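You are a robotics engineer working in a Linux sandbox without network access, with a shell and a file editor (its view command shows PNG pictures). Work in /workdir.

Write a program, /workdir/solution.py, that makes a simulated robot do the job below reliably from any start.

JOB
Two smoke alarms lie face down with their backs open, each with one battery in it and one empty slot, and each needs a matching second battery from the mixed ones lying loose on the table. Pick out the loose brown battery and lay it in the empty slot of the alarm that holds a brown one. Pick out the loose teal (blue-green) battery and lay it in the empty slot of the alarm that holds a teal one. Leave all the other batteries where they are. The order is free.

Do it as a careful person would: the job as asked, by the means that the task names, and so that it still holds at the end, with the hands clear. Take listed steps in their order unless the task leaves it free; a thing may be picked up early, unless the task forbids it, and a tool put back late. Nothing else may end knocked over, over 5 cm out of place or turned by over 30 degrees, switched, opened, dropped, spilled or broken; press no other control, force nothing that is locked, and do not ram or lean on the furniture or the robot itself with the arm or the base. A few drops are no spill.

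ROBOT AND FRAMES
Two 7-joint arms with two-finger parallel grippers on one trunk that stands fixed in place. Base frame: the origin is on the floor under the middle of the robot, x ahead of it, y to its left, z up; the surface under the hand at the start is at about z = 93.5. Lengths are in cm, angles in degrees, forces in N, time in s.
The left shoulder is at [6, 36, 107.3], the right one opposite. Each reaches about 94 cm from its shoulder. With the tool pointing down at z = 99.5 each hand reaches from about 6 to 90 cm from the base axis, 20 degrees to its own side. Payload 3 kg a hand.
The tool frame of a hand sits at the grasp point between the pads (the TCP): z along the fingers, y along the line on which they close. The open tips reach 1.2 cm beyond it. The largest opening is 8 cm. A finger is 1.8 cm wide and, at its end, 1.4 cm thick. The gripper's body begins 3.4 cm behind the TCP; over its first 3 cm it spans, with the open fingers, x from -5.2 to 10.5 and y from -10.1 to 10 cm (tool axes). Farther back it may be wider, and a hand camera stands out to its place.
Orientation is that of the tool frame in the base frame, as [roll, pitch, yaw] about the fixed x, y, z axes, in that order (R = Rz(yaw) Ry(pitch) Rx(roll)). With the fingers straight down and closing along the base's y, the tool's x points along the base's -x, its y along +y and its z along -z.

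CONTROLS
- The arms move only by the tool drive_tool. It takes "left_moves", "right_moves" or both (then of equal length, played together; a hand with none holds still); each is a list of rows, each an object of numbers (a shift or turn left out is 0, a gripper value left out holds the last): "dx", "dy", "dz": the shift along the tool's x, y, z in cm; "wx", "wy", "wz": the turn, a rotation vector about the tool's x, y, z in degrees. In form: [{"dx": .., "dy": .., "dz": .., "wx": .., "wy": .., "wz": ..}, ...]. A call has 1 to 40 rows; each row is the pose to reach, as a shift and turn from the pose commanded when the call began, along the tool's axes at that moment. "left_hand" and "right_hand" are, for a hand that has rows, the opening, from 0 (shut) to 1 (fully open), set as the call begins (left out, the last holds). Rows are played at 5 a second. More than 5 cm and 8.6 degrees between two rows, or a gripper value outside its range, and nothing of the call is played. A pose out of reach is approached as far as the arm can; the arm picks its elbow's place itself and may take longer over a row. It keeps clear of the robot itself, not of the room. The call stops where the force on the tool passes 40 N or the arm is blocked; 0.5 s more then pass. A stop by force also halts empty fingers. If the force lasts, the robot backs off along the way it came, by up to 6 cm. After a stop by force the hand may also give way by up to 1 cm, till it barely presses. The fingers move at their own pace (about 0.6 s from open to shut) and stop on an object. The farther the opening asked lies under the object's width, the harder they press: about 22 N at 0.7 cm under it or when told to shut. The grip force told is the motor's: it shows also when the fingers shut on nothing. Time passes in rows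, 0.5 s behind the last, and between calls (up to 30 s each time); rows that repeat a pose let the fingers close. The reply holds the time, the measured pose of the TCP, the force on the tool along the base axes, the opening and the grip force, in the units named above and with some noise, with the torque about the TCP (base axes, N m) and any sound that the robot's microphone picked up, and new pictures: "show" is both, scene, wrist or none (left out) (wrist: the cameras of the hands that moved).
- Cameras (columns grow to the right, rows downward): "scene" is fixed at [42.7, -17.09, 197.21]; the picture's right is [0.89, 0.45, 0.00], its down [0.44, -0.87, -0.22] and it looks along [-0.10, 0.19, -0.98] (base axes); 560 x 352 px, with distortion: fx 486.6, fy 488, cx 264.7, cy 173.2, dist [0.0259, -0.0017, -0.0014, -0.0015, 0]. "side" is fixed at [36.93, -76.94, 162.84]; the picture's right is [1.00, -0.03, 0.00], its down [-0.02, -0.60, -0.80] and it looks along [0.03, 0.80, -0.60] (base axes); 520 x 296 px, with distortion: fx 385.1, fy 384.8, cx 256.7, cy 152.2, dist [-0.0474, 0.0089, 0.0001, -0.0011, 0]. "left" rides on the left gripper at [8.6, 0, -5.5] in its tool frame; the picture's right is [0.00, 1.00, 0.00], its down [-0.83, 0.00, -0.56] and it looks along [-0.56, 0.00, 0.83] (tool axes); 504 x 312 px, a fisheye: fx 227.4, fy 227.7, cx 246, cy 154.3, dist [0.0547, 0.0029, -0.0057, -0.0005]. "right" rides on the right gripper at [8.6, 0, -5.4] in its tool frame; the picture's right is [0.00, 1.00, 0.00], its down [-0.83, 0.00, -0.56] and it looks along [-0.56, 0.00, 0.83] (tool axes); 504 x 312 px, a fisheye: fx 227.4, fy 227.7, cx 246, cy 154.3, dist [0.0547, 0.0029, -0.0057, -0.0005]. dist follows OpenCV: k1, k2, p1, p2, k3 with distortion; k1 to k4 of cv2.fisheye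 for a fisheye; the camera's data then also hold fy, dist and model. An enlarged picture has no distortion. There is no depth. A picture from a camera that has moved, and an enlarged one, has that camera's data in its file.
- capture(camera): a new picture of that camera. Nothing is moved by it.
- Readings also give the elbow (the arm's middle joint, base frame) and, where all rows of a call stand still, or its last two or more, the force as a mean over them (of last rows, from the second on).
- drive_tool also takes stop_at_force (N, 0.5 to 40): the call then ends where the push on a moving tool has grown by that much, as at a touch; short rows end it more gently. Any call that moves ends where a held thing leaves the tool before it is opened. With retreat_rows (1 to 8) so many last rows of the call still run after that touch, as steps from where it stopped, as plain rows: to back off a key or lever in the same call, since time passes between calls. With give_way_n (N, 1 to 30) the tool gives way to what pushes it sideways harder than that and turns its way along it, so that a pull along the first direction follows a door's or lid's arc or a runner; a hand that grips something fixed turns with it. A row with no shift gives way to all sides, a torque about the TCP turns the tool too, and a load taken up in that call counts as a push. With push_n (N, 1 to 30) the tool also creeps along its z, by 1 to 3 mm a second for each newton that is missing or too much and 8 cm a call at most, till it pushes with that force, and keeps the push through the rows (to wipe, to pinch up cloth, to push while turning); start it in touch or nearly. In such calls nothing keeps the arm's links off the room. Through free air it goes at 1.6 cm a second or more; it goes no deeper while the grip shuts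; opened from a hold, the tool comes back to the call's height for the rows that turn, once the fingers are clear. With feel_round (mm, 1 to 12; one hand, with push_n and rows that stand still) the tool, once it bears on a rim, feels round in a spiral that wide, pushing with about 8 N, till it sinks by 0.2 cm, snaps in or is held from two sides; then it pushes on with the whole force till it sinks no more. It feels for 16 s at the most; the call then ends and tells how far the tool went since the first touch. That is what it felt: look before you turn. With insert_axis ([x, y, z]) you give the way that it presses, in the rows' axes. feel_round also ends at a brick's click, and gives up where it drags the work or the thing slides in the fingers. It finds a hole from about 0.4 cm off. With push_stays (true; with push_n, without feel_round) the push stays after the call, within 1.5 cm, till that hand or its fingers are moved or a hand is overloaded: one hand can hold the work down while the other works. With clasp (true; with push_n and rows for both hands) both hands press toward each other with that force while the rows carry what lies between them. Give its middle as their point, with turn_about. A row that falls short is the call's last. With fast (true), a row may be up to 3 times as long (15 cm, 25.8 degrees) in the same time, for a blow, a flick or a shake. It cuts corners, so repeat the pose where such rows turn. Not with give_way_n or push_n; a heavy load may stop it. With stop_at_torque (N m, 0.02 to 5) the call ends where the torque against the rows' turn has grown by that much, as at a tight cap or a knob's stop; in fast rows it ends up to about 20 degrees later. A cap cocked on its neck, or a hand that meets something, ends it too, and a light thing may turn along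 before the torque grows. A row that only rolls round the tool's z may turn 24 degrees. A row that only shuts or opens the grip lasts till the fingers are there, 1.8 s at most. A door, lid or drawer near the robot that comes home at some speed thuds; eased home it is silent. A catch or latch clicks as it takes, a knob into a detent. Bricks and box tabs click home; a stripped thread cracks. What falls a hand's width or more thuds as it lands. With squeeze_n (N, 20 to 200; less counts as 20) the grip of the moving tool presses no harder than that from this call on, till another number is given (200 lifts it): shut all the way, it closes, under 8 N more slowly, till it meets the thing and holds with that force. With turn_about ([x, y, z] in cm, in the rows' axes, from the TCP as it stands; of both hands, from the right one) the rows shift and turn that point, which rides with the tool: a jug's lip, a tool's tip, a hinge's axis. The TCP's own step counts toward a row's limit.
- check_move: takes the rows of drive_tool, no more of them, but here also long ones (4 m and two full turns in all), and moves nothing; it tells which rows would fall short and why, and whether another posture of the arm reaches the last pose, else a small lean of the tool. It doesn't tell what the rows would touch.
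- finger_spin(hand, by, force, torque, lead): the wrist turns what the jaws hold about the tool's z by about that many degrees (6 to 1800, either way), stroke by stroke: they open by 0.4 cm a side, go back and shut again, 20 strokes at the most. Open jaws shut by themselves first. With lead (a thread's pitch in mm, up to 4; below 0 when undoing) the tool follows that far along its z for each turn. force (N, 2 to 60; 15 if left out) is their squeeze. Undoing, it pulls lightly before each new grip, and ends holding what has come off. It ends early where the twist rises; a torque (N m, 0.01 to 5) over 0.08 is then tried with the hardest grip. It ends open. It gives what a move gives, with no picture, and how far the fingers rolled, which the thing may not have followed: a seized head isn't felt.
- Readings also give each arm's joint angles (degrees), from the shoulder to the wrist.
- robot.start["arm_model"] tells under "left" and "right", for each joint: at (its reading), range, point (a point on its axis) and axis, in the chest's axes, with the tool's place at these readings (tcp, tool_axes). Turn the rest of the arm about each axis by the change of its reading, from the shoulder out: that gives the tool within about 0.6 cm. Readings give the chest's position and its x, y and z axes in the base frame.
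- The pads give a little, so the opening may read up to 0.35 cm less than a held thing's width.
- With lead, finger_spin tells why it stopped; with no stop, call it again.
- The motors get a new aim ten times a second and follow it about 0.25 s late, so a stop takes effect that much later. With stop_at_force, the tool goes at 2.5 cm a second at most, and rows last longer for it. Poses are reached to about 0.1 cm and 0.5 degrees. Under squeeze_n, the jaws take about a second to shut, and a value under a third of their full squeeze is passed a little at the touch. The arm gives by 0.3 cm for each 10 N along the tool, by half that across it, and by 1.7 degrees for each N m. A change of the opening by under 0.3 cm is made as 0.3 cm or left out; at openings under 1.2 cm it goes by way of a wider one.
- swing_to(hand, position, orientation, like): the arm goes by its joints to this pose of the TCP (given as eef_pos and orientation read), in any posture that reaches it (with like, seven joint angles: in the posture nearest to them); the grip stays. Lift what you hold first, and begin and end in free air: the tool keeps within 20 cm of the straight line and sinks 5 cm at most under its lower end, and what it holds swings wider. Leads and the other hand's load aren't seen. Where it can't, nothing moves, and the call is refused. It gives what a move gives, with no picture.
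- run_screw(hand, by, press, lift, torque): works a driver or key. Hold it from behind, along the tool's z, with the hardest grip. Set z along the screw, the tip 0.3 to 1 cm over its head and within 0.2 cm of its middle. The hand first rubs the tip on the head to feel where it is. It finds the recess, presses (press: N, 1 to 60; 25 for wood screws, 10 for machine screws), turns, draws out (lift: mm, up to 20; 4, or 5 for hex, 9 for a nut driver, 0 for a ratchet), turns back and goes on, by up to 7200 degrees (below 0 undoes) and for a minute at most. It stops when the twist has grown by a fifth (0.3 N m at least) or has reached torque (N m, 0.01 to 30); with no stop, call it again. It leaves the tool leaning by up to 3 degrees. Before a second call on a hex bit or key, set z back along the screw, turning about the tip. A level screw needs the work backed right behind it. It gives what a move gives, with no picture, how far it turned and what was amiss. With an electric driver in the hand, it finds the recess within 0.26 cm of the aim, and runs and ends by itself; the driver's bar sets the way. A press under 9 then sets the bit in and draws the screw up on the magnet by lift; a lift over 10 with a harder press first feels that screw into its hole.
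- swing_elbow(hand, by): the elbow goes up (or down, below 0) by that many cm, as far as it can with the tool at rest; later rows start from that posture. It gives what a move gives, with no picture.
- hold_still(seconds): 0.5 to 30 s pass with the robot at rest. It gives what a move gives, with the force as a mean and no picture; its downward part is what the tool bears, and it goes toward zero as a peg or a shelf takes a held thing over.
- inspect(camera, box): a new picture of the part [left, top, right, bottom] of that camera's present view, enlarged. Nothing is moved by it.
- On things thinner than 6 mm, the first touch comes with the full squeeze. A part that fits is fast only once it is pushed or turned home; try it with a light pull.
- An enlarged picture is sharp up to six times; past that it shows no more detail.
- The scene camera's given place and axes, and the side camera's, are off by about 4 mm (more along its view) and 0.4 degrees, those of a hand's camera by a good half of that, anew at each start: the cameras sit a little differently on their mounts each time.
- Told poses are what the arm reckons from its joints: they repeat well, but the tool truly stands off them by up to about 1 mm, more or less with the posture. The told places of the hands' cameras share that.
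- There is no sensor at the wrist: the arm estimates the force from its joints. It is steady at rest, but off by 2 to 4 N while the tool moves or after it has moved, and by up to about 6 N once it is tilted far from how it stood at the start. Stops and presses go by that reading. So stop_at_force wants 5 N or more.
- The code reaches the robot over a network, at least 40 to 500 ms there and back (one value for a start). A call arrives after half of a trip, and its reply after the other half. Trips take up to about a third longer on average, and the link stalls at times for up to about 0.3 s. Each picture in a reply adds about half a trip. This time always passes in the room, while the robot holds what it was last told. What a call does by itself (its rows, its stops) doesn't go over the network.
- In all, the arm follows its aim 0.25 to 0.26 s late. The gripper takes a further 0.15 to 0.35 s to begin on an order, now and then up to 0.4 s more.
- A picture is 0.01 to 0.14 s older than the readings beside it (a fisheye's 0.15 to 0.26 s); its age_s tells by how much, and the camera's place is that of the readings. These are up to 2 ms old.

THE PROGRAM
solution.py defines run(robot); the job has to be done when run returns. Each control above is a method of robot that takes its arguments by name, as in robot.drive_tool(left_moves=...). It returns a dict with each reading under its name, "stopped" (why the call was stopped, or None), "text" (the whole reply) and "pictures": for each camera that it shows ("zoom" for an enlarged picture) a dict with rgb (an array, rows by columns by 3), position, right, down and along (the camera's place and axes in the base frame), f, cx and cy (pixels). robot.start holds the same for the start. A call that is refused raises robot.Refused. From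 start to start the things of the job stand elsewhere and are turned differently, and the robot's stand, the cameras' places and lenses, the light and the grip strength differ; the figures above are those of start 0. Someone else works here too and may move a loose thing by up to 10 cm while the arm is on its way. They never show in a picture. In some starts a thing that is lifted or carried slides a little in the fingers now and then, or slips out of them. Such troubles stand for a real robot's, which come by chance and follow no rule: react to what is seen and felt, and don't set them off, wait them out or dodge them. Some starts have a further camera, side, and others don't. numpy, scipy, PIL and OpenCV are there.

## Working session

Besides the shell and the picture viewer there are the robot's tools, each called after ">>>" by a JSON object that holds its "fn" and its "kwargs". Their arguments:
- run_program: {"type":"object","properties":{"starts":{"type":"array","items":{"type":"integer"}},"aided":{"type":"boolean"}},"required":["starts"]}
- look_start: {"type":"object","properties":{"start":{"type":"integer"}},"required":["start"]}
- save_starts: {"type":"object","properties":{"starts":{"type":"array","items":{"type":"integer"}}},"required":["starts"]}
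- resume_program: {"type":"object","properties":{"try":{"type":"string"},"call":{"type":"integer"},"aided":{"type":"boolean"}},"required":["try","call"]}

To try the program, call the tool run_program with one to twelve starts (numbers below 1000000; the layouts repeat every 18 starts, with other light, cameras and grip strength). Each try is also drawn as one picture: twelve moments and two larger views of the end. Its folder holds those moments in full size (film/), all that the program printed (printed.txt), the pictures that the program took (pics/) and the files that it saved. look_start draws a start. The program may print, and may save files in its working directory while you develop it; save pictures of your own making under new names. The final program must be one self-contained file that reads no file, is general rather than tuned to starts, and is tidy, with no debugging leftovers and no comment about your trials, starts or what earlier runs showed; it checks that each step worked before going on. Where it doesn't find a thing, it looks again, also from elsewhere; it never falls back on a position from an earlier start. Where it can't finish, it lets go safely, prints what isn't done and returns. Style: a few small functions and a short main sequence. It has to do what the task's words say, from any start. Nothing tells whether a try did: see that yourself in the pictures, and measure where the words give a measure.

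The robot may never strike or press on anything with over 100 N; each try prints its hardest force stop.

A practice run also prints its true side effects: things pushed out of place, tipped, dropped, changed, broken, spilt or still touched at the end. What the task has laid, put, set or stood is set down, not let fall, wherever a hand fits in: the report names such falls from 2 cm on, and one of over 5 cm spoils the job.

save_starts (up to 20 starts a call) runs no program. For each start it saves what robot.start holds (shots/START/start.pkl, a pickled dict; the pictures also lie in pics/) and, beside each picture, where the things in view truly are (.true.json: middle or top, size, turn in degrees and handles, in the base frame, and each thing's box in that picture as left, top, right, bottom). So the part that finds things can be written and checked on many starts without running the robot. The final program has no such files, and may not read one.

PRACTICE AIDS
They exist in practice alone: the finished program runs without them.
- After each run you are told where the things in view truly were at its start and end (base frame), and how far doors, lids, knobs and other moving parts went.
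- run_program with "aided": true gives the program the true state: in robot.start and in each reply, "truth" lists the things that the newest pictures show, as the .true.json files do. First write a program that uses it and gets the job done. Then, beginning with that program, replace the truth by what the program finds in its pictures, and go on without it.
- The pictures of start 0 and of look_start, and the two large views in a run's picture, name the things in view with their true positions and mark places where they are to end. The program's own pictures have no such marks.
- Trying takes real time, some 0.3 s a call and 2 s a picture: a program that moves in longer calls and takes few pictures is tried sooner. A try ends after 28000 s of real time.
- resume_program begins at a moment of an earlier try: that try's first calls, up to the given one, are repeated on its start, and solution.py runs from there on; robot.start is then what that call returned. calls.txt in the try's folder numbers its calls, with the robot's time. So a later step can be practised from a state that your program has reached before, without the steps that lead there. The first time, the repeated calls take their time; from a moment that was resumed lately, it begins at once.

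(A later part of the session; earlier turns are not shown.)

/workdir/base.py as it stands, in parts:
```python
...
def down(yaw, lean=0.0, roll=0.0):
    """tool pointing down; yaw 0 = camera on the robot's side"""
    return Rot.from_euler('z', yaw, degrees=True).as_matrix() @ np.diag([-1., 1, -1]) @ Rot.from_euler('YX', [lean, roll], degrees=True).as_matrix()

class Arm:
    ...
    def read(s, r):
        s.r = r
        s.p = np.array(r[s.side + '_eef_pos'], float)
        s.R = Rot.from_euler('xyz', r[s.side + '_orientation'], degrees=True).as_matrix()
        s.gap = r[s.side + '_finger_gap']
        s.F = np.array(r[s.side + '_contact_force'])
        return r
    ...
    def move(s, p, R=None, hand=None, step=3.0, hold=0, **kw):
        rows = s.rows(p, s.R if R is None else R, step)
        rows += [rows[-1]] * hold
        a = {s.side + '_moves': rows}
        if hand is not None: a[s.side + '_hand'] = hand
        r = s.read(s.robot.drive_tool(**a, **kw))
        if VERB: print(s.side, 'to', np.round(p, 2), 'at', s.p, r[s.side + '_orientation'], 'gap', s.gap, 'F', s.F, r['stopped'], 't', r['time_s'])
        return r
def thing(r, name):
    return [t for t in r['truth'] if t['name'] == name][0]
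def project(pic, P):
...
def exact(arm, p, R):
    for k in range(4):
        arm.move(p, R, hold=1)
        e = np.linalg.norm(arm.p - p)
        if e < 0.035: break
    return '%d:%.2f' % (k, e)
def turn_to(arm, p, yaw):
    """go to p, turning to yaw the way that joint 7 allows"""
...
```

>>> {"fn": "run_program", "kwargs": {"starts": [2,3,4], "aided": true}}

```text
start 2: the program ran to its end; ended at 84 s after 59 calls; force stops 0; side effects: none; picture: runs/007_start2/film.png
truly, at the start (base frame, cm): alarm four outer battery middle [40.2, -34.6, 94.2], turned -96.0 degrees; alarm four outer battery slot top [55.1, -17.1, 96.3], turned -90.0 degrees; alarm six outer battery middle [35.7, -7.5, 94.2], turned -56.0 degrees; alarm six outer battery slot top [55.1, 7.9, 96.3], turned -90.0 degrees; alarm six inner battery middle [54.9, 6.3, 97.0], turned -180.0 degrees; number six smoke alarm middle [55.0, 5.0, 95.8], turned -90.0 degrees; rechargeable battery middle [38.0, 5.0, 94.2], turned 30.0 degrees; number four smoke alarm middle [55.0, -20.0, 95.8], turned -90.0 degrees; alarm four inner battery middle [54.9, -18.7, 97.0], turned -180.0 degrees; new battery middle [38.0, -20.0, 94.2], turned -20.0 degrees; spent battery middle [50.0, -7.5, 94.2], turned -50.0 degrees; alarm back plate middle [65.0, -38.0, 93.8], turned -90.0 degrees; load button middle [67.4, 15.4, 95.8], slid to -0.0 (shut 0.0, open 0.2); battery tester middle [70.0, 17.0, 95.4], turned -86.0 degrees; alarm back plate middle [80.0, 0.0, 93.8], turned -90.0 degrees
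truly, at the end (base frame, cm): alarm four outer battery middle [55.3, -17.1, 97.0], turned 0.0 degrees; alarm four outer battery slot top [55.3, -17.0, 96.3], turned -90.0 degrees; alarm six outer battery middle [55.4, 8.0, 97.0], turned -3.0 degrees; alarm six outer battery slot top [55.4, 8.0, 96.3], turned -93.0 degrees; pen middle [63.0, 42.0, 94.0], turned -78.0 degrees; alarm back plate middle [65.0, -38.0, 93.8], turned -90.0 degrees; new battery middle [38.0, -20.0, 94.2], turned -20.0 degrees; number four smoke alarm middle [55.2, -19.9, 95.8], turned -90.0 degrees; alarm four inner battery middle [55.1, -18.6, 97.0], turned 180.0 degrees; test record pad middle [64.0, 60.0, 93.8], turned -87.0 degrees; empty battery carton middle [70.5, 48.5, 95.0], turned -76.0 degrees; new battery box front clip middle [73.1, -66.0, 97.9], turned to -0.0 degrees (shut 0.0, open 95.0)
truly, parts that move: load button slides from 0 (shut) to 2 (open) mm: -0 at the start, -0 to -0 on the way, -0 at the end; new battery box front clip turns from 0 (shut) to 95 (open) degrees: -0 at the start, -0 to -0 on the way, -0 at the end; alarm four outer battery slot spring slides from 0 (shut) to 4 (open) mm: -0 at the start, -0 to 2.2 on the way, 2.2 at the end; alarm six outer battery slot spring slides from 0 (shut) to 4 (open) mm: -0 at the start, -0 to 2.2 on the way, 2.2 at the end; alarm four inner battery slot spring slides from 0 (shut) to 4 (open) mm: 2 at the start, 2 to 2 on the way, 2 at the end
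four right flip 0 tilt 20 du -0.3 gap 1.29 3:0.04
   held 3:0.09[ 0.94  0.   -0.34] batt-alarm [-0.2  3.   2.7] yaw 0.0 tilt 21 | spring -0.0 | alarm [55.0, -20.0, 95.8] -90.0 0 | F -0.4 z 99.67
   dropped batt-alarm [0.1 2.8 1.7] yaw 3.0 tilt 23 | spring -0.0 | alarm [55.0, -20.0, 95.8] -89.0 0 | F -0.1 z 103.0
   pressed None batt-alarm [0.2 2.9 1.1] yaw 0.0 tilt 28 | spring None | alarm [55.2, -19.9, 95.9] -91.0 1 | F 16.9 z 98.94
   end batt-alarm [0.1 2.8 1.2] yaw 0.0 tilt 29 | spring None | alarm [55.2, -19.9, 95.8] -90.0 0 | F -0.5 z 103.02
six right flip 0 tilt 20 du 0.3 gap 1.29 2:0.01
   held 3:0.07[ 0.94  0.   -0.34] batt-alarm [0.3 2.8 2.8] yaw 0.0 tilt 20 | spring -0.0 | alarm [55.1, 5.1, 95.8] -91.0 0 | F 0.5 z 99.7
   dropped batt-alarm [0.2 2.9 1.7] yaw 0.0 tilt 12 | spring -0.0 | alarm [55.1, 5.1, 95.8] -91.0 0 | F -0.6 z 103.09
   pressed None batt-alarm [0.2 2.9 1.1] yaw -3.0 tilt 1 | spring None | alarm [55.2, 5.2, 95.9] -92.0 1 | F 17.4 z 98.94
   end batt-alarm [0.2 2.9 1.2] yaw -3.0 tilt 1 | spring None | alarm [55.2, 5.1, 95.8] -93.0 0 | F 1.4 z 102.89

start 3: the program ran to its end; ended at 104 s after 61 calls; force stops 0; side effects: none; picture: runs/007_start3/film.png
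truly, at the start (base frame, cm): alarm four outer battery middle [54.7, -19.6, 94.2], turned 156.0 degrees; alarm four outer battery slot top [45.1, -17.1, 96.3], turned -90.0 degrees; alarm six outer battery middle [37.3, -0.7, 94.2], turned 85.0 degrees; alarm six outer battery slot top [45.1, 7.9, 96.3], turned -90.0 degrees; load button middle [57.4, 15.4, 95.8], slid to -0.0 (shut 0.0, open 0.2); battery tester middle [60.0, 17.0, 95.4], turned -86.0 degrees; number four smoke alarm middle [45.0, -20.0, 95.8], turned -90.0 degrees; alarm four inner battery middle [44.9, -18.7, 97.0], turned -180.0 degrees; alarm six inner battery middle [44.9, 6.3, 97.0], turned -180.0 degrees; alarm four outer battery slot spring middle [42.5, -17.1, 96.9], slid to -0.0 (shut 0.0, open 0.4); number six smoke alarm middle [45.0, 5.0, 95.8], turned -90.0 degrees; alarm six outer battery slot spring middle [42.5, 7.9, 96.9], slid to -0.0 (shut 0.0, open 0.4); alarm back plate middle [55.0, -38.0, 93.8], turned -90.0 degrees; alarm back plate middle [70.0, 0.0, 93.8], turned -90.0 degrees; new battery middle [28.0, -20.0, 94.2], turned -20.0 degrees; spent battery middle [40.0, -7.5, 94.2], turned -50.0 degrees
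truly, at the end (base frame, cm): alarm four outer battery middle [45.6, -17.0, 97.0], turned -1.0 degrees; alarm four outer battery slot top [45.6, -17.0, 96.3], turned -92.0 degrees; alarm six outer battery middle [45.3, 7.8, 97.0], turned -1.0 degrees; alarm six outer battery slot top [45.3, 7.9, 96.3], turned -91.0 degrees; pen middle [53.0, 42.0, 94.0], turned -78.0 degrees; alarm back plate middle [55.0, -38.0, 93.8], turned -90.0 degrees; empty battery carton middle [60.5, 48.5, 95.0], turned -76.0 degrees; test record pad middle [54.0, 60.0, 93.8], turned -87.0 degrees; number four smoke alarm middle [45.3, -19.8, 95.8], turned -92.0 degrees; alarm four inner battery middle [45.2, -18.5, 97.0], turned 178.0 degrees; new battery box left clip middle [68.4, -57.1, 97.9], turned to -0.0 degrees (shut 0.0, open 95.0); new battery box front clip middle [63.1, -66.0, 97.9], turned to -0.0 degrees (shut 0.0, open 95.0); rechargeable battery middle [69.0, 46.0, 94.2], turned -11.0 degrees; new battery middle [28.0, -20.0, 94.2], turned -20.0 degrees; rechargeable battery middle [70.5, 49.5, 94.2], turned -2.0 degrees; number five smoke alarm middle [72.0, -41.5, 96.0], turned -78.0 degrees
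truly, parts that move: load button slides from 0 (shut) to 2 (open) mm: -0 at the start, -0 to -0 on the way, -0 at the end; alarm four outer battery slot spring slides from 0 (shut) to 4 (open) mm: -0 at the start, -0 to 2.3 on the way, 2.3 at the end; alarm six outer battery slot spring slides from 0 (shut) to 4 (open) mm: -0 at the start, -0 to -0 on the way, -0 at the end; new battery box left clip turns from 0 (shut) to 95 (open) degrees: -0 at the start, -0 to -0 on the way, -0 at the end; new battery box front clip turns from 0 (shut) to 95 (open) degrees: -0 at the start, -0 to -0 on the way, -0 at the end; tester cradle spring slides from 0 (shut) to 4 (open) mm: -0 at the start, -0 to -0 on the way, -0 at the end; tester needle turns from 0 (shut) to 92 (open) degrees: 0 at the start, 0 to 0 on the way, 0 at the end
four right flip 0 tilt 20 du -0.15 gap 1.29 3:0.02
   held 3:0.11[ 0.94  0.   -0.34] batt-alarm [-0.2  2.8  2.8] yaw 0.0 tilt 22 | spring -0.0 | alarm [45.0, -20.0, 95.8] -90.0 0 | F -1.3 z 99.82
   dropped batt-alarm [0.1 2.9 1.7] yaw 3.0 tilt 13 | spring -0.0 | alarm [45.0, -20.0, 95.8] -90.0 0 | F 0.1 z 103.01
   pressed None batt-alarm [0.2 2.9 1.1] yaw -1.0 tilt 20 | spring 0.23 | alarm [45.4, -19.8, 95.9] -92.0 1 | F 20.1 z 98.95
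   end batt-alarm [0.3 2.8 1.2] yaw -1.0 tilt 20 | spring 0.23 | alarm [45.3, -19.8, 95.8] -92.0 0 | F 0.3 z 103.01
six left flip 180 tilt 20 du 0.15 gap 1.29 2:0.01
   held 2:0.03[ 0.94 -0.   -0.34] batt-alarm [0.1 2.8 2.8] yaw 0.0 tilt 20 | spring None | alarm [45.0, 5.0, 95.8] -90.0 0 | F -1.1 z 99.78
   dropped batt-alarm [0.1 2.9 1.7] yaw -1.0 tilt 12 | spring None | alarm [45.0, 5.0, 95.8] -90.0 0 | F -1.5 z 102.98
   pressed None batt-alarm [0.2 2.9 1.1] yaw -1.0 tilt 0 | spring None | alarm [45.1, 5.0, 95.9] -91.0 1 | F 17.5 z 98.95
   end batt-alarm [0.2 2.8 1.2] yaw -1.0 tilt 0 | spring None | alarm [45.1, 5.0, 95.8] -91.0 0 | F -0.8 z 103.03

start 4: the program ran to its end; ended at 87 s after 61 calls; force stops 0; side effects: none; picture: runs/007_start4/film.png
truly, at the start (base frame, cm): alarm four outer battery middle [56.3, -6.5, 94.2], turned -15.0 degrees; alarm four outer battery slot top [50.1, -17.1, 96.3], turned -90.0 degrees; alarm six outer battery middle [36.4, -25.2, 94.2], turned 157.0 degrees; alarm six outer battery slot top [50.1, 7.9, 96.3], turned -90.0 degrees; alarm six inner battery middle [49.9, 6.3, 97.0], turned -180.0 degrees; number six smoke alarm middle [50.0, 5.0, 95.8], turned -90.0 degrees; load button middle [62.4, 15.4, 95.8], slid to -0.0 (shut 0.0, open 0.2); battery tester middle [65.0, 17.0, 95.4], turned -86.0 degrees; alarm four inner battery middle [49.9, -18.7, 97.0], turned -180.0 degrees; number four smoke alarm middle [50.0, -20.0, 95.8], turned -90.0 degrees; spent battery middle [45.0, -7.5, 94.2], turned -50.0 degrees; alarm back plate middle [75.0, 0.0, 93.8], turned -90.0 degrees; alarm back plate middle [60.0, -38.0, 93.8], turned -90.0 degrees; rechargeable battery middle [33.0, 5.0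, 94.2], turned 30.0 degrees; new battery middle [33.0, -20.0, 94.2], turned -20.0 degrees
truly, at the end (base frame, cm): alarm four outer battery middle [50.2, -17.1, 97.0], turned -1.0 degrees; alarm four outer battery slot top [50.2, -17.0, 96.3], turned -91.0 degrees; alarm six outer battery middle [50.4, 8.0, 97.0], turned -3.0 degrees; alarm six outer battery slot top [50.4, 7.9, 96.3], turned -93.0 degrees; pen middle [58.0, 42.0, 94.0], turned -78.0 degrees; alarm back plate middle [60.0, -38.0, 93.8], turned -90.0 degrees; test record pad middle [59.0, 60.0, 93.8], turned -87.0 degrees; empty battery carton middle [65.5, 48.5, 95.0], turned -76.0 degrees; number four smoke alarm middle [50.1, -19.9, 95.8], turned -91.0 degrees; alarm four inner battery middle [49.9, -18.6, 97.0], turned 179.0 degrees; new battery middle [33.0, -20.0, 94.2], turned -20.0 degrees; new battery box front clip middle [68.1, -66.0, 97.9], turned to -0.0 degrees (shut 0.0, open 95.0); new battery box left clip middle [73.4, -57.1, 97.9], turned to -0.0 degrees (shut 0.0, open 95.0); rechargeable battery middle [74.0, 46.0, 94.2], turned -11.0 degrees; rubber stamp middle [70.0, 65.5, 97.4], turned -98.0 degrees; rechargeable battery middle [75.5, 49.5, 94.2], turned -2.0 degrees
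truly, parts that move: load button slides from 0 (shut) to 2 (open) mm: -0 at the start, -0 to -0 on the way, -0 at the end; new battery box front clip turns from 0 (shut) to 95 (open) degrees: -0 at the start, -0 to -0 on the way, -0 at the end; new battery box left clip turns from 0 (shut) to 95 (open) degrees: -0 at the start, -0 to -0 on the way, -0 at the end; alarm four outer battery slot spring slides from 0 (shut) to 4 (open) mm: -0 at the start, -0 to 2.2 on the way, 2.2 at the end; alarm six outer battery slot spring slides from 0 (shut) to 4 (open) mm: -0 at the start, -0 to 2.2 on the way, 2.2 at the end; alarm four inner battery slot spring slides from 0 (shut) to 4 (open) mm: 2 at the start, 2 to 2 on the way, 2 at the end
four right flip 0 tilt 20 du 0.0 gap 1.29 3:0.07
   held 3:0.02[ 0.94  0.   -0.34] batt-alarm [-0.1  2.9  2.8] yaw 0.0 tilt 20 | spring -0.0 | alarm [50.0, -20.0, 95.8] -90.0 0 | F -1.7 z 99.75
   dropped batt-alarm [0.1 2.9 1.7] yaw 1.0 tilt 12 | spring -0.0 | alarm [50.0, -20.0, 95.8] -89.0 0 | F -1.1 z 103.07
   pressed None batt-alarm [0.1 2.9 1.1] yaw -1.0 tilt 1 | spring None | alarm [50.1, -19.9, 95.9] -91.0 1 | F 17.7 z 99.0
   end batt-alarm [0.1 2.8 1.2] yaw -1.0 tilt 2 | spring None | alarm [50.1, -19.9, 95.8] -91.0 0 | F 0.8 z 102.97
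six right flip 0 tilt 20 du 0.45 gap 1.29 3:0.05
   held 2:0.03[ 0.94  0.   -0.34] batt-alarm [0.3 2.9 2.8] yaw 0.0 tilt 20 | spring -0.0 | alarm [50.1, 5.0, 95.8] -92.0 0 | F -1.3 z 99.76
   dropped batt-alarm [0.2 2.9 1.7] yaw -1.0 tilt 12 | spring -0.0 | alarm [50.1, 5.1, 95.8] -92.0 0 | F -0.3 z 103.02
   pressed None batt-alarm [0.3 3.  1.1] yaw -3.0 tilt 1 | spring None | alarm [50.2, 5.2, 95.9] -93.0 1 | F 17.3 z 98.99
   end batt-alarm [0.3 2.9 1.2] yaw -3.0 tilt 1 | spring None | alarm [50.1, 5.1, 95.8] -93.0 0 | F -1.0 z 103.0
```

```bash
cd /workdir; cat > exp2.py <<'E'
DATA = []
def shot(arm, pts, tag, margin=8):
    cam = dict(arm.cam)
    cam['position'] = arm.p + arm.R @ arm.cam['position']
    for k in ('right', 'down', 'along'): cam[k] = arm.R @ arm.cam[k]
    uv = project(cam, np.array(pts))
    lo = np.clip(uv.min(0) - margin, 0, [504, 312]); hi = np.clip(uv.max(0) + margin, 0, [504, 312])
    r = arm.robot.inspect(camera=arm.side, box=[int(v) for v in (*lo, *hi)])
    DATA.append(dict(tag=tag, side=arm.side, pic=r['pictures']['zoom'], p=arm.p, R=arm.R, gap=arm.gap, truth=r['truth'], cam=cam))
    return {t['name']: t for t in r['truth']}
def around(c, r): return [np.array(c) + [r * np.cos(a), r * np.sin(a), 0] for a in np.arange(12) * np.pi / 6]
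def run(robot):
    arms = {s: Arm(robot, s) for s in ('left', 'right')}
    for s, A in arms.items():
        p = robot.start['pictures'][s]
        A.cam = {k: v for k, v in p.items() if k != 'rgb'}
        A.cam['position'] = A.R.T @ (p['position'] - A.p)
        for k in ('right', 'down', 'along'): A.cam[k] = A.R.T @ p[k]
    home = {'left': [40, 50, 122], 'right': [40, -50, 122]}
    for s in arms: arms[s].move(home[s], down(0))
    r = robot.capture(camera='scene'); DATA.append(dict(tag='scene', pic=r['pictures']['scene'], truth=r['truth']))
    for l in (0, 250):
        for t in (0, 150):
            r = robot.inspect(camera='scene', box=[l, t, l + 310, t + 202]); DATA.append(dict(tag='tile', pic=r['pictures']['zoom'], truth=r['truth']))
    for num in ('four', 'six'):
        names = [f'alarm {num} outer battery', f'alarm {num} outer battery slot spring', f'number {num} smoke alarm']
        st = robot.capture(camera='scene')
        b = thing(st, names[0]); c = np.array(b['centre']); yaw = b['yaw']
        slot = np.array(thing(st, f'alarm {num} outer battery slot')['top']); ac = slot + [-0.1, -2.9, 1.5]
        A = arms['left' if c[1] + ac[1] > 0 else 'right']
        tilt, du = 20, 0.1
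        az = np.degrees(np.arctan2(c[1] - (36 if A.side == 'left' else -36), c[0] - 6))
        mid = az + (-45 if A.side == 'left' else 45)
        flip = 180 if abs((yaw - mid + 180) % 360 - 180) > 140 else 0
        sg = -1 if flip else 1
        a = np.array([np.cos(np.radians(yaw)), np.sin(np.radians(yaw)), 0])
        for y in (-60, 120):
            y = y if A.side == 'right' else -y
            turn_to(A, np.r_[(ac - down(y) @ [3, 0, 0])[:2], 105], y); A.move(A.p, A.R, hold=1)
            shot(A, around(ac, 5), 'alarm0 ' + num)
        turn_to(A, np.r_[(c + 3 * sg * a)[:2], 103], yaw + flip)
        A.move(A.p, A.R, hand=0.3, hold=4)
        pads = [A.p + A.R @ [x, y, z] for x in (-.9, .9) for y in (-2.8, 2.8) for z in (-1, 1.5)]
        shot(A, pads, 'fingers')
        b = shot(A, around(c, 4.5), 'loose ' + num)[names[0]]
        if np.linalg.norm(np.array(b['centre']) - c) > 0.1: print('MOVED', c, b)
        c = np.array(b['centre']); yaw = b['yaw']
        a = np.array([np.cos(np.radians(yaw)), np.sin(np.radians(yaw)), 0])
        g = c - 0.9 * a
        A.move(np.r_[g[:2], 103], down(yaw + flip))
        A.move(np.r_[g[:2], 97.3], down(yaw + flip), hold=1)
        shot(A, around(c, 3.2), 'pre ' + num)
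        errs = []
        for k in range(4):
            A.move(np.r_[g[:2], 95.1], down(yaw + flip), hold=1); errs.append(np.round(A.p - np.r_[g[:2], 95.1], 2).tolist())
        print(errs)
        inhand = A.R.T @ (c - A.p)
        A.move(A.p, A.R, hand=0, hold=5)
        A.move(np.r_[g[:2], 101], down(yaw + flip), step=1.5)
        look = ac + [4 * sg, 1.5, 3.3]
        turn_to(A, look, flip); A.move(A.p, A.R, hold=1)
        shot(A, around(ac, 5), 'alarm ' + num)
        R = down(flip, sg * tilt)
        t = np.radians(tilt)
        z = 98.32 + 1.2 * np.cos(t) + 0.9 * np.sin(t)
        p = np.r_[(ac + [du, 2.9, 0] - R @ inhand)[:2], z]
        A.move(p + [0, 0, 1.5], R, hold=1)
        T = shot(A, [A.p + A.R @ (inhand + [x, y, 0]) for x in (-3, 3.4) for y in (-1.3, 1.3)], 'held ' + num)
        print(num, A.side, 'flip', flip, 'gap', A.gap, 'inhand', np.round(inhand, 2), np.round(A.R.T @ (T[names[0]]['centre'] - A.p), 2), T[names[0]]['tilt'])
        e = exact(A, p, R)
        A.move(A.p, A.R, hand=0.235, hold=3)
        A.move(A.p + [0, 0, 2], A.R)
        A.move(look + [0, 0, 1], down(flip), hand=0.5, hold=1)
        shot(A, around(ac, 5), 'laid ' + num)
        def pose(roll, sink):
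            R = Rot.from_euler('x', roll, degrees=True).as_matrix() @ down(flip)
            pivot = ac + [-1.0, -1.9 - 0.7, -sink]
            return pivot - R @ [0, -sg * 2.7, 1.2] + [0, 0.1, 0], R
        A.move(pose(16, -1.5)[0], pose(16, 0)[1])
        A.move(*pose(16, -0.1), hold=1)
        rows = [A.rows(*pose(16 - k, 0.02 * k))[-1] for k in range(1, 19)] + [A.rows(*pose(-2, 0.36 + 0.07 * k))[-1] for k in range(1, 6)]
        rows += [rows[-1]] * 2
        r = A.read(robot.drive_tool(**{A.side + '_moves': rows}, stop_at_force=30))
        print('pressed', A.F, A.p[2], r['text'][-200:] if r['stopped'] else '')
        A.move(A.p + [0, 0, 3], A.R, step=1)
        A.move(look + [0, 0, 1], down(flip), hand=0.5, hold=1)
        shot(A, around(ac, 5), 'seated ' + num)
        A.move(A.p + [0, 0, 8], A.R)
        turn_to(A, np.array(home[A.side]), 0)
    pickle.dump(DATA, open('data.pkl', 'wb'))
E
cat base.py exp2.py > solution.py
cat > rep.py <<'E'
import sys,glob,re
for d in sorted(glob.glob(f'runs/{sys.argv[1]}_*'),key=lambda s:int(s.split('start')[1])):
    print('==',d); print(open(d+'/printed.txt').read().rstrip())
E
```

```text
(no output)
```

>>> {"fn": "run_program", "kwargs": {"starts": [5,8,12,14,15,17], "aided": true}}

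```text
start 5: the program ran to its end; ended at 153 s after 94 calls; force stops 0; side effects: none; picture: runs/008_start5/film.png
truly, at the start (base frame, cm): alarm four outer battery middle [56.2, -2.9, 94.2], turned -129.0 degrees; alarm four outer battery slot top [45.1, -12.1, 96.3], turned -90.0 degrees; alarm six outer battery middle [30.3, -19.4, 94.2], turned 174.0 degrees; alarm six outer battery slot top [45.1, 12.9, 96.3], turned -90.0 degrees; load button middle [57.4, 20.4, 95.8], slid to -0.0 (shut 0.0, open 0.2); battery tester middle [60.0, 22.0, 95.4], turned -86.0 degrees; alarm six inner battery middle [44.9, 11.3, 97.0], turned -180.0 degrees; alarm six outer battery slot spring middle [42.5, 12.9, 96.9], slid to -0.0 (shut 0.0, open 0.4); number six smoke alarm middle [45.0, 10.0, 95.8], turned -90.0 degrees; alarm back plate middle [70.0, 5.0, 93.8], turned -90.0 degrees; alarm four inner battery middle [44.9, -13.7, 97.0], turned -180.0 degrees; number four smoke alarm middle [45.0, -15.0, 95.8], turned -90.0 degrees; alarm four outer battery slot spring middle [42.5, -12.1, 96.9], slid to -0.0 (shut 0.0, open 0.4); paint brush middle [71.0, 38.0, 94.3], turned -28.0 degrees; alarm back plate middle [55.0, -33.0, 93.8], turned -90.0 degrees; aerosol cap middle [90.0, 35.0, 108.6], turned -75.0 degrees
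truly, at the end (base frame, cm): alarm four outer battery middle [45.4, -12.0, 97.0], turned -1.0 degrees; alarm four outer battery slot top [45.4, -12.0, 96.3], turned -91.0 degrees; alarm six outer battery middle [45.0, 13.1, 97.0], turned 0.0 degrees; alarm six outer battery slot top [45.0, 13.1, 96.3], turned -90.0 degrees; pen middle [53.0, 47.0, 94.0], turned -78.0 degrees; empty battery carton middle [60.5, 53.5, 95.0], turned -76.0 degrees; test record pad middle [54.0, 65.0, 93.8], turned -87.0 degrees; new battery box front clip middle [63.1, -61.0, 97.9], turned to -0.0 degrees (shut 0.0, open 95.0); alarm back plate middle [55.0, -33.0, 93.8], turned -90.0 degrees; new battery box lid middle [68.7, -60.7, 98.7], turned -87.0 degrees; new battery middle [67.1, -56.4, 94.5], turned 3.0 degrees; new battery middle [67.5, -54.9, 94.5], turned 3.0 degrees; new battery middle [67.1, -57.9, 94.5], turned -177.0 degrees; new battery middle [67.2, -59.3, 94.5], turned 3.0 degrees; rechargeable battery middle [69.0, 51.0, 94.2], turned -11.0 degrees; new battery middle [67.3, -62.3, 94.5], turned 3.0 degrees
truly, parts that move: load button slides from 0 (shut) to 2 (open) mm: -0 at the start, -0 to -0 on the way, -0 at the end; alarm six outer battery slot spring slides from 0 (shut) to 4 (open) mm: -0 at the start, -0 to 2.2 on the way, 2.1 at the end; alarm four outer battery slot spring slides from 0 (shut) to 4 (open) mm: -0 at the start, -0 to 2.2 on the way, 2.2 at the end; new battery box front clip turns from 0 (shut) to 95 (open) degrees: -0 at the start, -0 to -0 on the way, -0 at the end; new battery box left clip turns from 0 (shut) to 95 (open) degrees: -0 at the start, -0 to -0 on the way, -0 at the end; alarm four inner battery slot spring slides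 from 0 (shut) to 4 (open) mm: 2 at the start, 2 to 2.2 on the way, 2 at the end; alarm six inner battery slot spring slides from 0 (shut) to 4 (open) mm: 2.1 at the start, 2.1 to 2.2 on the way, 2.1 at the end
[[-0.05, 0.03, 0.05], [0.09, -0.02, -0.06], [-0.06, 0.04, -0.01], [-0.01, -0.07, 0.05]]
four right flip 180 gap 1.3 inhand [0.84 0.04 0.95] [0.86 0.03 0.95] 20
pressed [-0.2 -1.9 16.7] 98.97 
[[-0.08, -0.02, 0.04], [0.06, -0.03, -0.06], [0.0, 0.06, 0.03], [-0.03, -0.01, 0.01]]
six right flip 0 gap 1.3 inhand [-0.88 -0.01  0.91] [-0.97 -0.03  0.9 ] 19
pressed [-1.7 -2.4 16.8] 98.96

start 8: the program ran to its end; ended at 135 s after 91 calls; force stops 0; side effects: none; picture: runs/008_start8/film.png
truly, at the start (base frame, cm): alarm four outer battery middle [45.4, -25.5, 94.2], turned 149.0 degrees; alarm four outer battery slot top [45.1, -12.1, 96.3], turned -90.0 degrees; alarm six outer battery middle [26.9, 25.4, 94.2], turned 9.0 degrees; alarm six outer battery slot top [45.1, 12.9, 96.3], turned -90.0 degrees; alarm six inner battery middle [44.9, 11.3, 97.0], turned -180.0 degrees; number six smoke alarm middle [45.0, 10.0, 95.8], turned -90.0 degrees; load button middle [57.4, 20.4, 95.8], slid to -0.0 (shut 0.0, open 0.2); alarm four inner battery middle [44.9, -13.7, 97.0], turned -180.0 degrees; number four smoke alarm middle [45.0, -15.0, 95.8], turned -90.0 degrees; battery tester middle [60.0, 22.0, 95.4], turned -86.0 degrees; alarm back plate middle [55.0, -33.0, 93.8], turned -90.0 degrees; rechargeable battery middle [28.0, 10.0, 94.2], turned 30.0 degrees; spent battery middle [40.0, -2.5, 94.2], turned -50.0 degrees; number five smoke alarm middle [72.0, -36.6, 96.0], turned -78.0 degrees; new battery middle [28.0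, -15.0, 94.2], turned -20.0 degrees; alarm back plate middle [70.0, 5.0, 93.8], turned -90.0 degrees
truly, at the end (base frame, cm): alarm four outer battery middle [45.3, -11.9, 97.0], turned -2.0 degrees; alarm four outer battery slot top [45.3, -11.9, 96.3], turned -92.0 degrees; alarm six outer battery middle [26.9, 25.4, 94.2], turned 9.0 degrees; alarm six outer battery slot top [45.1, 13.0, 96.3], turned -89.0 degrees; pen middle [53.0, 47.0, 94.0], turned -78.0 degrees; empty battery carton middle [60.5, 53.5, 95.0], turned -76.0 degrees; test record pad middle [54.0, 65.0, 93.8], turned -87.0 degrees; new battery box front clip middle [63.1, -61.0, 97.9], turned to -0.0 degrees (shut 0.0, open 95.0); alarm back plate middle [55.0, -33.0, 93.8], turned -90.0 degrees; new battery box left clip middle [68.3, -52.1, 97.9], turned to -0.0 degrees (shut 0.0, open 95.0); new battery box lid middle [68.7, -60.8, 98.7], turned -87.0 degrees; new battery middle [67.1, -56.4, 94.5], turned 3.0 degrees; new battery middle [67.5, -54.9, 94.5], turned 3.0 degrees; new battery middle [67.1, -57.9, 94.5], turned -177.0 degrees; new battery middle [67.2, -59.4, 94.5], turned 3.0 degrees; rechargeable battery middle [69.0, 51.0, 94.2], turned -11.0 degrees
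truly, parts that move: load button slides from 0 (shut) to 2 (open) mm: -0 at the start, -0 to -0 on the way, -0 at the end; new battery box front clip turns from 0 (shut) to 95 (open) degrees: -0 at the start, -0 to -0 on the way, -0 at the end; new battery box left clip turns from 0 (shut) to 95 (open) degrees: -0 at the start, -0 to -0 on the way, -0 at the end; alarm four inner battery slot spring slides from 0 (shut) to 4 (open) mm: 2 at the start, 2 to 2.2 on the way, 2 at the end; alarm four outer battery slot spring slides from 0 (shut) to 4 (open) mm: -0 at the start, -0 to 2.2 on the way, 2.2 at the end; alarm six inner battery slot spring slides from 0 (shut) to 4 (open) mm: 2.1 at the start, 2.1 to 2.2 on the way, 2.1 at the end; alarm six outer battery slot spring slides from 0 (shut) to 4 (open) mm: -0 at the start, -0 to -0 on the way, -0 at the end; tester needle turns from 0 (shut) to 92 (open) degrees: 0 at the start, 0 to 0 on the way, 0 at the end
[[0.08, -0.02, -0.08], [0.01, -0.03, 0.04], [-0.04, 0.01, 0.02], [-0.04, 0.0, 0.02]]
four right flip 0 gap 1.29 inhand [-0.86 -0.02  0.92] [-0.89 -0.03  0.91] 20
pressed [-2.6 -0.6 16.7] 98.94 
[[0.01, 0.03, 2.35], [0.1, -0.11, 1.97], [0.17, -0.15, 1.7], [0.22, -0.16, 1.39]]
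six left flip 0 gap 0.0 inhand [-0.74  0.18  2.28] [14.82 12.68 12.87] 0
pressed [-1.  -1.4 15.8] 98.8

start 12: the program ran to its end; ended at 135 s after 93 calls; force stops 0; side effects: none; picture: runs/008_start12/film.png
truly, at the start (base frame, cm): alarm four outer battery middle [23.1, -8.5, 94.2], turned -6.0 degrees; alarm four outer battery slot top [45.1, -17.1, 96.3], turned -90.0 degrees; alarm six outer battery middle [29.1, 15.0, 94.2], turned 141.0 degrees; alarm six outer battery slot top [45.1, 7.9, 96.3], turned -90.0 degrees; alarm four inner battery middle [44.9, -18.7, 97.0], turned -180.0 degrees; number four smoke alarm middle [45.0, -20.0, 95.8], turned -90.0 degrees; alarm four outer battery slot spring middle [42.5, -17.1, 96.9], slid to -0.0 (shut 0.0, open 0.4); load button middle [57.4, 15.4, 95.8], slid to -0.0 (shut 0.0, open 0.2); battery tester middle [60.0, 17.0, 95.4], turned -86.0 degrees; spent battery middle [40.0, -7.5, 94.2], turned -50.0 degrees; paint brush middle [71.0, 33.0, 94.3], turned -28.0 degrees; alarm back plate middle [55.0, -38.0, 93.8], turned -90.0 degrees; aerosol cap middle [90.0, 30.0, 108.6], turned -75.0 degrees; pen middle [53.0, 42.0, 94.0], turned -78.0 degrees; number six smoke alarm middle [45.0, 5.0, 95.8], turned -90.0 degrees; alarm six inner battery middle [44.9, 6.3, 97.0], turned -180.0 degrees
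truly, at the end (base frame, cm): alarm four outer battery middle [45.3, -17.1, 97.0], turned -1.0 degrees; alarm four outer battery slot top [45.3, -17.1, 96.3], turned -91.0 degrees; alarm six outer battery middle [45.3, 7.9, 97.0], turned 0.0 degrees; alarm six outer battery slot top [45.3, 7.9, 96.3], turned -90.0 degrees; pen middle [53.0, 42.0, 94.0], turned -78.0 degrees; test record pad middle [54.0, 60.0, 93.8], turned -87.0 degrees; alarm back plate middle [55.0, -38.0, 93.8], turned -90.0 degrees; empty battery carton middle [60.5, 48.5, 95.0], turned -76.0 degrees; new battery box front clip middle [63.1, -66.0, 97.9], turned to -0.0 degrees (shut 0.0, open 95.0); rubber stamp middle [65.0, 65.5, 97.4], turned -98.0 degrees; number four smoke alarm middle [45.2, -19.9, 95.8], turned -91.0 degrees; new battery box lid middle [68.7, -65.8, 98.7], turned -87.0 degrees; new battery middle [67.5, -59.9, 94.5], turned 3.0 degrees; new battery middle [67.1, -61.4, 94.5], turned 3.0 degrees; alarm four inner battery middle [45.0, -18.6, 97.0], turned 179.0 degrees; rechargeable battery middle [69.0, 46.0, 94.2], turned -11.0 degrees
truly, parts that move: alarm four outer battery slot spring slides from 0 (shut) to 4 (open) mm: -0 at the start, -0 to 2.2 on the way, 2.2 at the end; load button slides from 0 (shut) to 2 (open) mm: -0 at the start, -0 to -0 on the way, -0 at the end; new battery box front clip turns from 0 (shut) to 95 (open) degrees: -0 at the start, -0 to -0 on the way, -0 at the end; new battery box left clip turns from 0 (shut) to 95 (open) degrees: -0 at the start, -0 to -0 on the way, -0 at the end; alarm six outer battery slot spring slides from 0 (shut) to 4 (open) mm: -0 at the start, -0 to 2.2 on the way, 2.1 at the end; alarm four inner battery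 slot spring slides from 0 (shut) to 4 (open) mm: 2 at the start, 2 to 2.2 on the way, 2 at the end; alarm six inner battery slot spring slides from 0 (shut) to 4 (open) mm: 2.1 at the start, 2.1 to 2.2 on the way, 2.1 at the end
[[-0.03, -0.03, -0.05], [0.07, 0.12, 0.02], [0.05, -0.03, 0.01], [-0.04, -0.03, 0.0]]
four right flip 0 gap 1.3 inhand [-0.94  0.03  0.9 ] [-0.98  0.01  0.91] 20
pressed [-1.7  3.  18.8] 99.0 
[[-0.02, 0.01, -0.01], [0.03, -0.02, 0.0], [0.02, -0.03, 0.01], [-0.04, 0.03, 0.01]]
six left flip 0 gap 1.3 inhand [-0.85 -0.01  0.92] [-0.89 -0.03  0.92] 20
pressed [-1.9 -0.1 18.2] 98.98

start 14: the program ran to its end; ended at 124 s after 91 calls; force stops 0; side effects: none; picture: runs/008_start14/film.png
truly, at the start (base frame, cm): alarm four outer battery middle [40.3, -27.3, 94.2], turned -174.0 degrees; alarm four outer battery slot top [55.1, -12.1, 96.3], turned -90.0 degrees; alarm six outer battery middle [59.4, -4.8, 94.2], turned -117.0 degrees; alarm six outer battery slot top [55.1, 12.9, 96.3], turned -90.0 degrees; alarm six inner battery middle [54.9, 11.3, 97.0], turned -180.0 degrees; number six smoke alarm middle [55.0, 10.0, 95.8], turned -90.0 degrees; load button middle [67.4, 20.4, 95.8], slid to -0.0 (shut 0.0, open 0.2); number four smoke alarm middle [55.0, -15.0, 95.8], turned -90.0 degrees; alarm four inner battery middle [54.9, -13.7, 97.0], turned -180.0 degrees; battery tester middle [70.0, 22.0, 95.4], turned -86.0 degrees; spent battery middle [50.0, -2.5, 94.2], turned -50.0 degrees; alarm back plate middle [65.0, -33.0, 93.8], turned -90.0 degrees; rechargeable battery middle [38.0, 10.0, 94.2], turned 30.0 degrees; alarm back plate middle [80.0, 5.0, 93.8], turned -90.0 degrees; new battery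 middle [38.0, -15.0, 94.2], turned -20.0 degrees; number five smoke alarm middle [82.0, -36.5, 96.0], turned -78.0 degrees
truly, at the end (base frame, cm): alarm four outer battery middle [55.5, -12.2, 97.0], turned -3.0 degrees; alarm four outer battery slot top [55.5, -12.1, 96.3], turned -93.0 degrees; alarm six outer battery middle [55.4, 13.1, 97.0], turned -1.0 degrees; alarm six outer battery slot top [55.4, 13.0, 96.3], turned -91.0 degrees; pen middle [63.0, 47.0, 94.0], turned -78.0 degrees; test record pad middle [64.0, 65.0, 93.8], turned -87.0 degrees; alarm back plate middle [65.0, -33.0, 93.8], turned -90.0 degrees; empty battery carton middle [70.5, 53.5, 95.0], turned -76.0 degrees; new battery box front clip middle [73.1, -61.0, 97.9], turned to -0.0 degrees (shut 0.0, open 95.0); new battery middle [38.0, -15.0, 94.2], turned -20.0 degrees
truly, parts that move: load button slides from 0 (shut) to 2 (open) mm: -0 at the start, -0 to -0 on the way, -0 at the end; new battery box left clip turns from 0 (shut) to 95 (open) degrees: -0 at the start, -0 to -0 on the way, -0 at the end; new battery box front clip turns from 0 (shut) to 95 (open) degrees: -0 at the start, -0 to -0 on the way, -0 at the end; alarm four inner battery slot spring slides from 0 (shut) to 4 (open) mm: 2 at the start, 2 to 2.2 on the way, 2 at the end; alarm four outer battery slot spring slides from 0 (shut) to 4 (open) mm: -0 at the start, -0 to 2.2 on the way, 2.2 at the end; alarm six inner battery slot spring slides from 0 (shut) to 4 (open) mm: 2.1 at the start, 2.1 to 2.2 on the way, 2.1 at the end; alarm six outer battery slot spring slides from 0 (shut) to 4 (open) mm: -0 at the start, -0 to 2.2 on the way, 2.1 at the end
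[[-0.01, -0.01, 0.07], [0.0, -0.03, -0.03], [-0.01, -0.02, -0.03], [0.07, 0.04, 0.05]]
four right flip 0 gap 1.3 inhand [-0.98  0.03  0.95] [-0.9  -0.01  1.01] 22
pressed [-3.1 -1.1 16.1] 99.0 
[[-0.06, -0.0, -0.01], [-0.05, -0.0, 0.01], [0.03, 0.08, -0.01], [0.0, -0.07, 0.0]]
six left flip 0 gap 1.3 inhand [-0.84 -0.04  0.9 ] [-0.9   0.05  0.83] 20
pressed [-2.1 -1.  18. ] 98.93

start 15: the program ran to its end; ended at 113 s after 91 calls; force stops 0; side effects: none; picture: runs/008_start15/film.png
truly, at the start (base frame, cm): alarm four outer battery middle [27.8, -21.5, 94.2], turned 107.0 degrees; alarm four outer battery slot top [45.1, -12.1, 96.3], turned -90.0 degrees; alarm six outer battery middle [39.3, 23.9, 94.2], turned -44.0 degrees; alarm six outer battery slot top [45.1, 12.9, 96.3], turned -90.0 degrees; alarm six inner battery middle [44.9, 11.3, 97.0], turned -180.0 degrees; alarm six outer battery slot spring middle [42.5, 12.9, 96.9], slid to -0.0 (shut 0.0, open 0.4); load button middle [57.4, 20.4, 95.8], slid to -0.0 (shut 0.0, open 0.2); number six smoke alarm middle [45.0, 10.0, 95.8], turned -90.0 degrees; battery tester middle [60.0, 22.0, 95.4], turned -86.0 degrees; alarm four inner battery middle [44.9, -13.7, 97.0], turned -180.0 degrees; number four smoke alarm middle [45.0, -15.0, 95.8], turned -90.0 degrees; alarm back plate middle [55.0, -33.0, 93.8], turned -90.0 degrees; number five smoke alarm middle [72.0, -36.6, 96.0], turned -78.0 degrees; alarm four outer battery slot spring middle [42.5, -12.1, 96.9], slid to -0.0 (shut 0.0, open 0.4); number one smoke alarm middle [82.1, -15.9, 96.0], turned -73.0 degrees; number two smoke alarm middle [84.3, -29.1, 96.0], turned -72.0 degrees
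truly, at the end (base frame, cm): alarm four outer battery middle [45.3, -12.0, 97.0], turned -1.0 degrees; alarm four outer battery slot top [45.3, -12.1, 96.3], turned -91.0 degrees; alarm six outer battery middle [45.3, 13.0, 97.0], turned -1.0 degrees; alarm six outer battery slot top [45.3, 13.0, 96.3], turned -90.0 degrees; pen middle [53.0, 47.0, 94.0], turned -78.0 degrees; empty battery carton middle [60.5, 53.5, 95.0], turned -76.0 degrees; test record pad middle [54.0, 65.0, 93.8], turned -87.0 degrees; new battery box front clip middle [63.1, -61.0, 97.9], turned to -0.0 degrees (shut 0.0, open 95.0); alarm back plate middle [55.0, -33.0, 93.8], turned -90.0 degrees; new battery box left clip middle [68.3, -52.1, 97.9], turned to -0.0 degrees (shut 0.0, open 95.0); new battery box lid middle [68.7, -60.8, 98.7], turned -87.0 degrees; new battery middle [67.1, -56.4, 94.5], turned 3.0 degrees; new battery middle [67.5, -54.9, 94.5], turned 3.0 degrees; new battery middle [67.1, -57.9, 94.5], turned -177.0 degrees; new battery middle [67.2, -59.4, 94.5], turned 3.0 degrees; rechargeable battery middle [69.0, 51.0, 94.2], turned -11.0 degrees
truly, parts that move: alarm six outer battery slot spring slides from 0 (shut) to 4 (open) mm: -0 at the start, -0 to 2.2 on the way, 2.1 at the end; load button slides from 0 (shut) to 2 (open) mm: -0 at the start, -0 to -0 on the way, -0 at the end; alarm four outer battery slot spring slides from 0 (shut) to 4 (open) mm: -0 at the start, -0 to 2.2 on the way, 2.2 at the end; new battery box front clip turns from 0 (shut) to 95 (open) degrees: -0 at the start, -0 to -0 on the way, -0 at the end; new battery box left clip turns from 0 (shut) to 95 (open) degrees: -0 at the start, -0 to -0 on the way, -0 at the end; alarm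 four inner battery slot spring slides from 0 (shut) to 4 (open) mm: 2 at the start, 2 to 2.2 on the way, 2 at the end; alarm six inner battery slot spring slides from 0 (shut) to 4 (open) mm: 2.1 at the start, 2.1 to 2.2 on the way, 2.1 at the end
[[0.03, 0.0, -0.02], [-0.02, -0.04, -0.03], [0.02, 0.01, -0.01], [0.01, 0.0, -0.02]]
four right flip 0 gap 1.32 inhand [-0.9   0.01  0.88] [-0.86  0.05  0.9 ] 20
pressed [-1.  -1.6 20. ] 98.97 
[[0.05, -0.05, -0.06], [-0.04, 0.0, 0.03], [-0.04, 0.0, 0.02], [0.06, 0.03, -0.02]]
six left flip 0 gap 1.32 inhand [-0.88 -0.07  0.88] [-0.88  0.01  0.85] 20
pressed [-4.9  2.7 20.8] 98.96

start 17: the program ran to its end; ended at 139 s after 89 calls; force stops 0; side effects: none; picture: runs/008_start17/film.png
truly, at the start (base frame, cm): alarm four outer battery middle [28.1, 3.1, 94.2], turned 173.0 degrees; alarm four outer battery slot top [50.1, -12.1, 96.3], turned -90.0 degrees; alarm six outer battery middle [56.2, 0.8, 94.2], turned 127.0 degrees; alarm six outer battery slot top [50.1, 12.9, 96.3], turned -90.0 degrees; alarm back plate middle [60.0, -33.0, 93.8], turned -90.0 degrees; alarm four inner battery middle [49.9, -13.7, 97.0], turned -180.0 degrees; number four smoke alarm middle [50.0, -15.0, 95.8], turned -90.0 degrees; alarm six outer battery slot spring middle [47.5, 12.9, 96.9], slid to -0.0 (shut 0.0, open 0.4); alarm six inner battery middle [49.9, 11.3, 97.0], turned -180.0 degrees; number six smoke alarm middle [50.0, 10.0, 95.8], turned -90.0 degrees; load button middle [62.4, 20.4, 95.8], slid to -0.0 (shut 0.0, open 0.2); number five smoke alarm middle [77.0, -36.5, 96.0], turned -78.0 degrees; battery tester middle [65.0, 22.0, 95.4], turned -86.0 degrees; rechargeable battery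 middle [33.0, 10.0, 94.2], turned 30.0 degrees; new battery box left clip middle [73.4, -52.1, 97.9], turned to -0.0 degrees (shut 0.0, open 95.0); pen middle [58.0, 47.0, 94.0], turned -78.0 degrees
truly, at the end (base frame, cm): alarm four outer battery middle [50.5, -12.0, 97.0], turned -2.0 degrees; alarm four outer battery slot top [50.5, -11.9, 96.3], turned -92.0 degrees; alarm six outer battery middle [50.2, 13.0, 97.0], turned 0.0 degrees; alarm six outer battery slot top [50.2, 12.9, 96.3], turned -90.0 degrees; pen middle [58.0, 47.0, 94.0], turned -78.0 degrees; test record pad middle [59.0, 65.0, 93.8], turned -87.0 degrees; empty battery carton middle [65.5, 53.5, 95.0], turned -76.0 degrees; new battery box front clip middle [68.1, -61.0, 97.9], turned to -0.0 degrees (shut 0.0, open 95.0); alarm back plate middle [60.0, -33.0, 93.8], turned -90.0 degrees; new battery box lid middle [73.7, -60.7, 98.7], turned -87.0 degrees; new battery middle [72.1, -56.4, 94.5], turned 3.0 degrees; new battery middle [72.5, -54.9, 94.5], turned 3.0 degrees; new battery middle [72.1, -57.9, 94.5], turned -177.0 degrees; new battery middle [72.2, -59.3, 94.5], turned 3.0 degrees; rechargeable battery middle [74.0, 51.0, 94.2], turned -11.0 degrees; new battery middle [72.3, -62.3, 94.5], turned 3.0 degrees
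truly, parts that move: alarm six outer battery slot spring slides from 0 (shut) to 4 (open) mm: -0 at the start, -0 to 2.2 on the way, 2.1 at the end; load button slides from 0 (shut) to 2 (open) mm: -0 at the start, -0 to -0 on the way, -0 at the end; new battery box left clip turns from 0 (shut) to 95 (open) degrees: -0 at the start, -0 to -0 on the way, -0 at the end; new battery box front clip turns from 0 (shut) to 95 (open) degrees: -0 at the start, -0 to -0 on the way, -0 at the end; alarm four inner battery slot spring slides from 0 (shut) to 4 (open) mm: 2 at the start, 2 to 2.2 on the way, 2 at the end; alarm four outer battery slot spring slides from 0 (shut) to 4 (open) mm: -0 at the start, -0 to 2.2 on the way, 2.2 at the end; alarm six inner battery slot spring slides from 0 (shut) to 4 (open) mm: 2.1 at the start, 2.1 to 2.2 on the way, 2.1 at the end
[[0.01, -0.06, 0.02], [0.03, 0.05, 0.01], [-0.01, -0.08, -0.08], [0.02, 0.04, 0.0]]
four right flip 0 gap 1.29 inhand [-0.91  0.04  0.9 ] [-0.95 -0.    0.91] 20
pressed [-5.1 -1.8 17.9] 98.95 
[[0.02, 0.01, 0.04], [0.02, 0.03, -0.06], [0.02, 0.02, 0.03], [-0.0, -0.08, 0.05]]
six left flip 180 gap 1.29 inhand [0.97 0.06 0.95] [0.99 0.03 0.96] 20
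pressed [-2.3  1.3 19.2] 98.97
```

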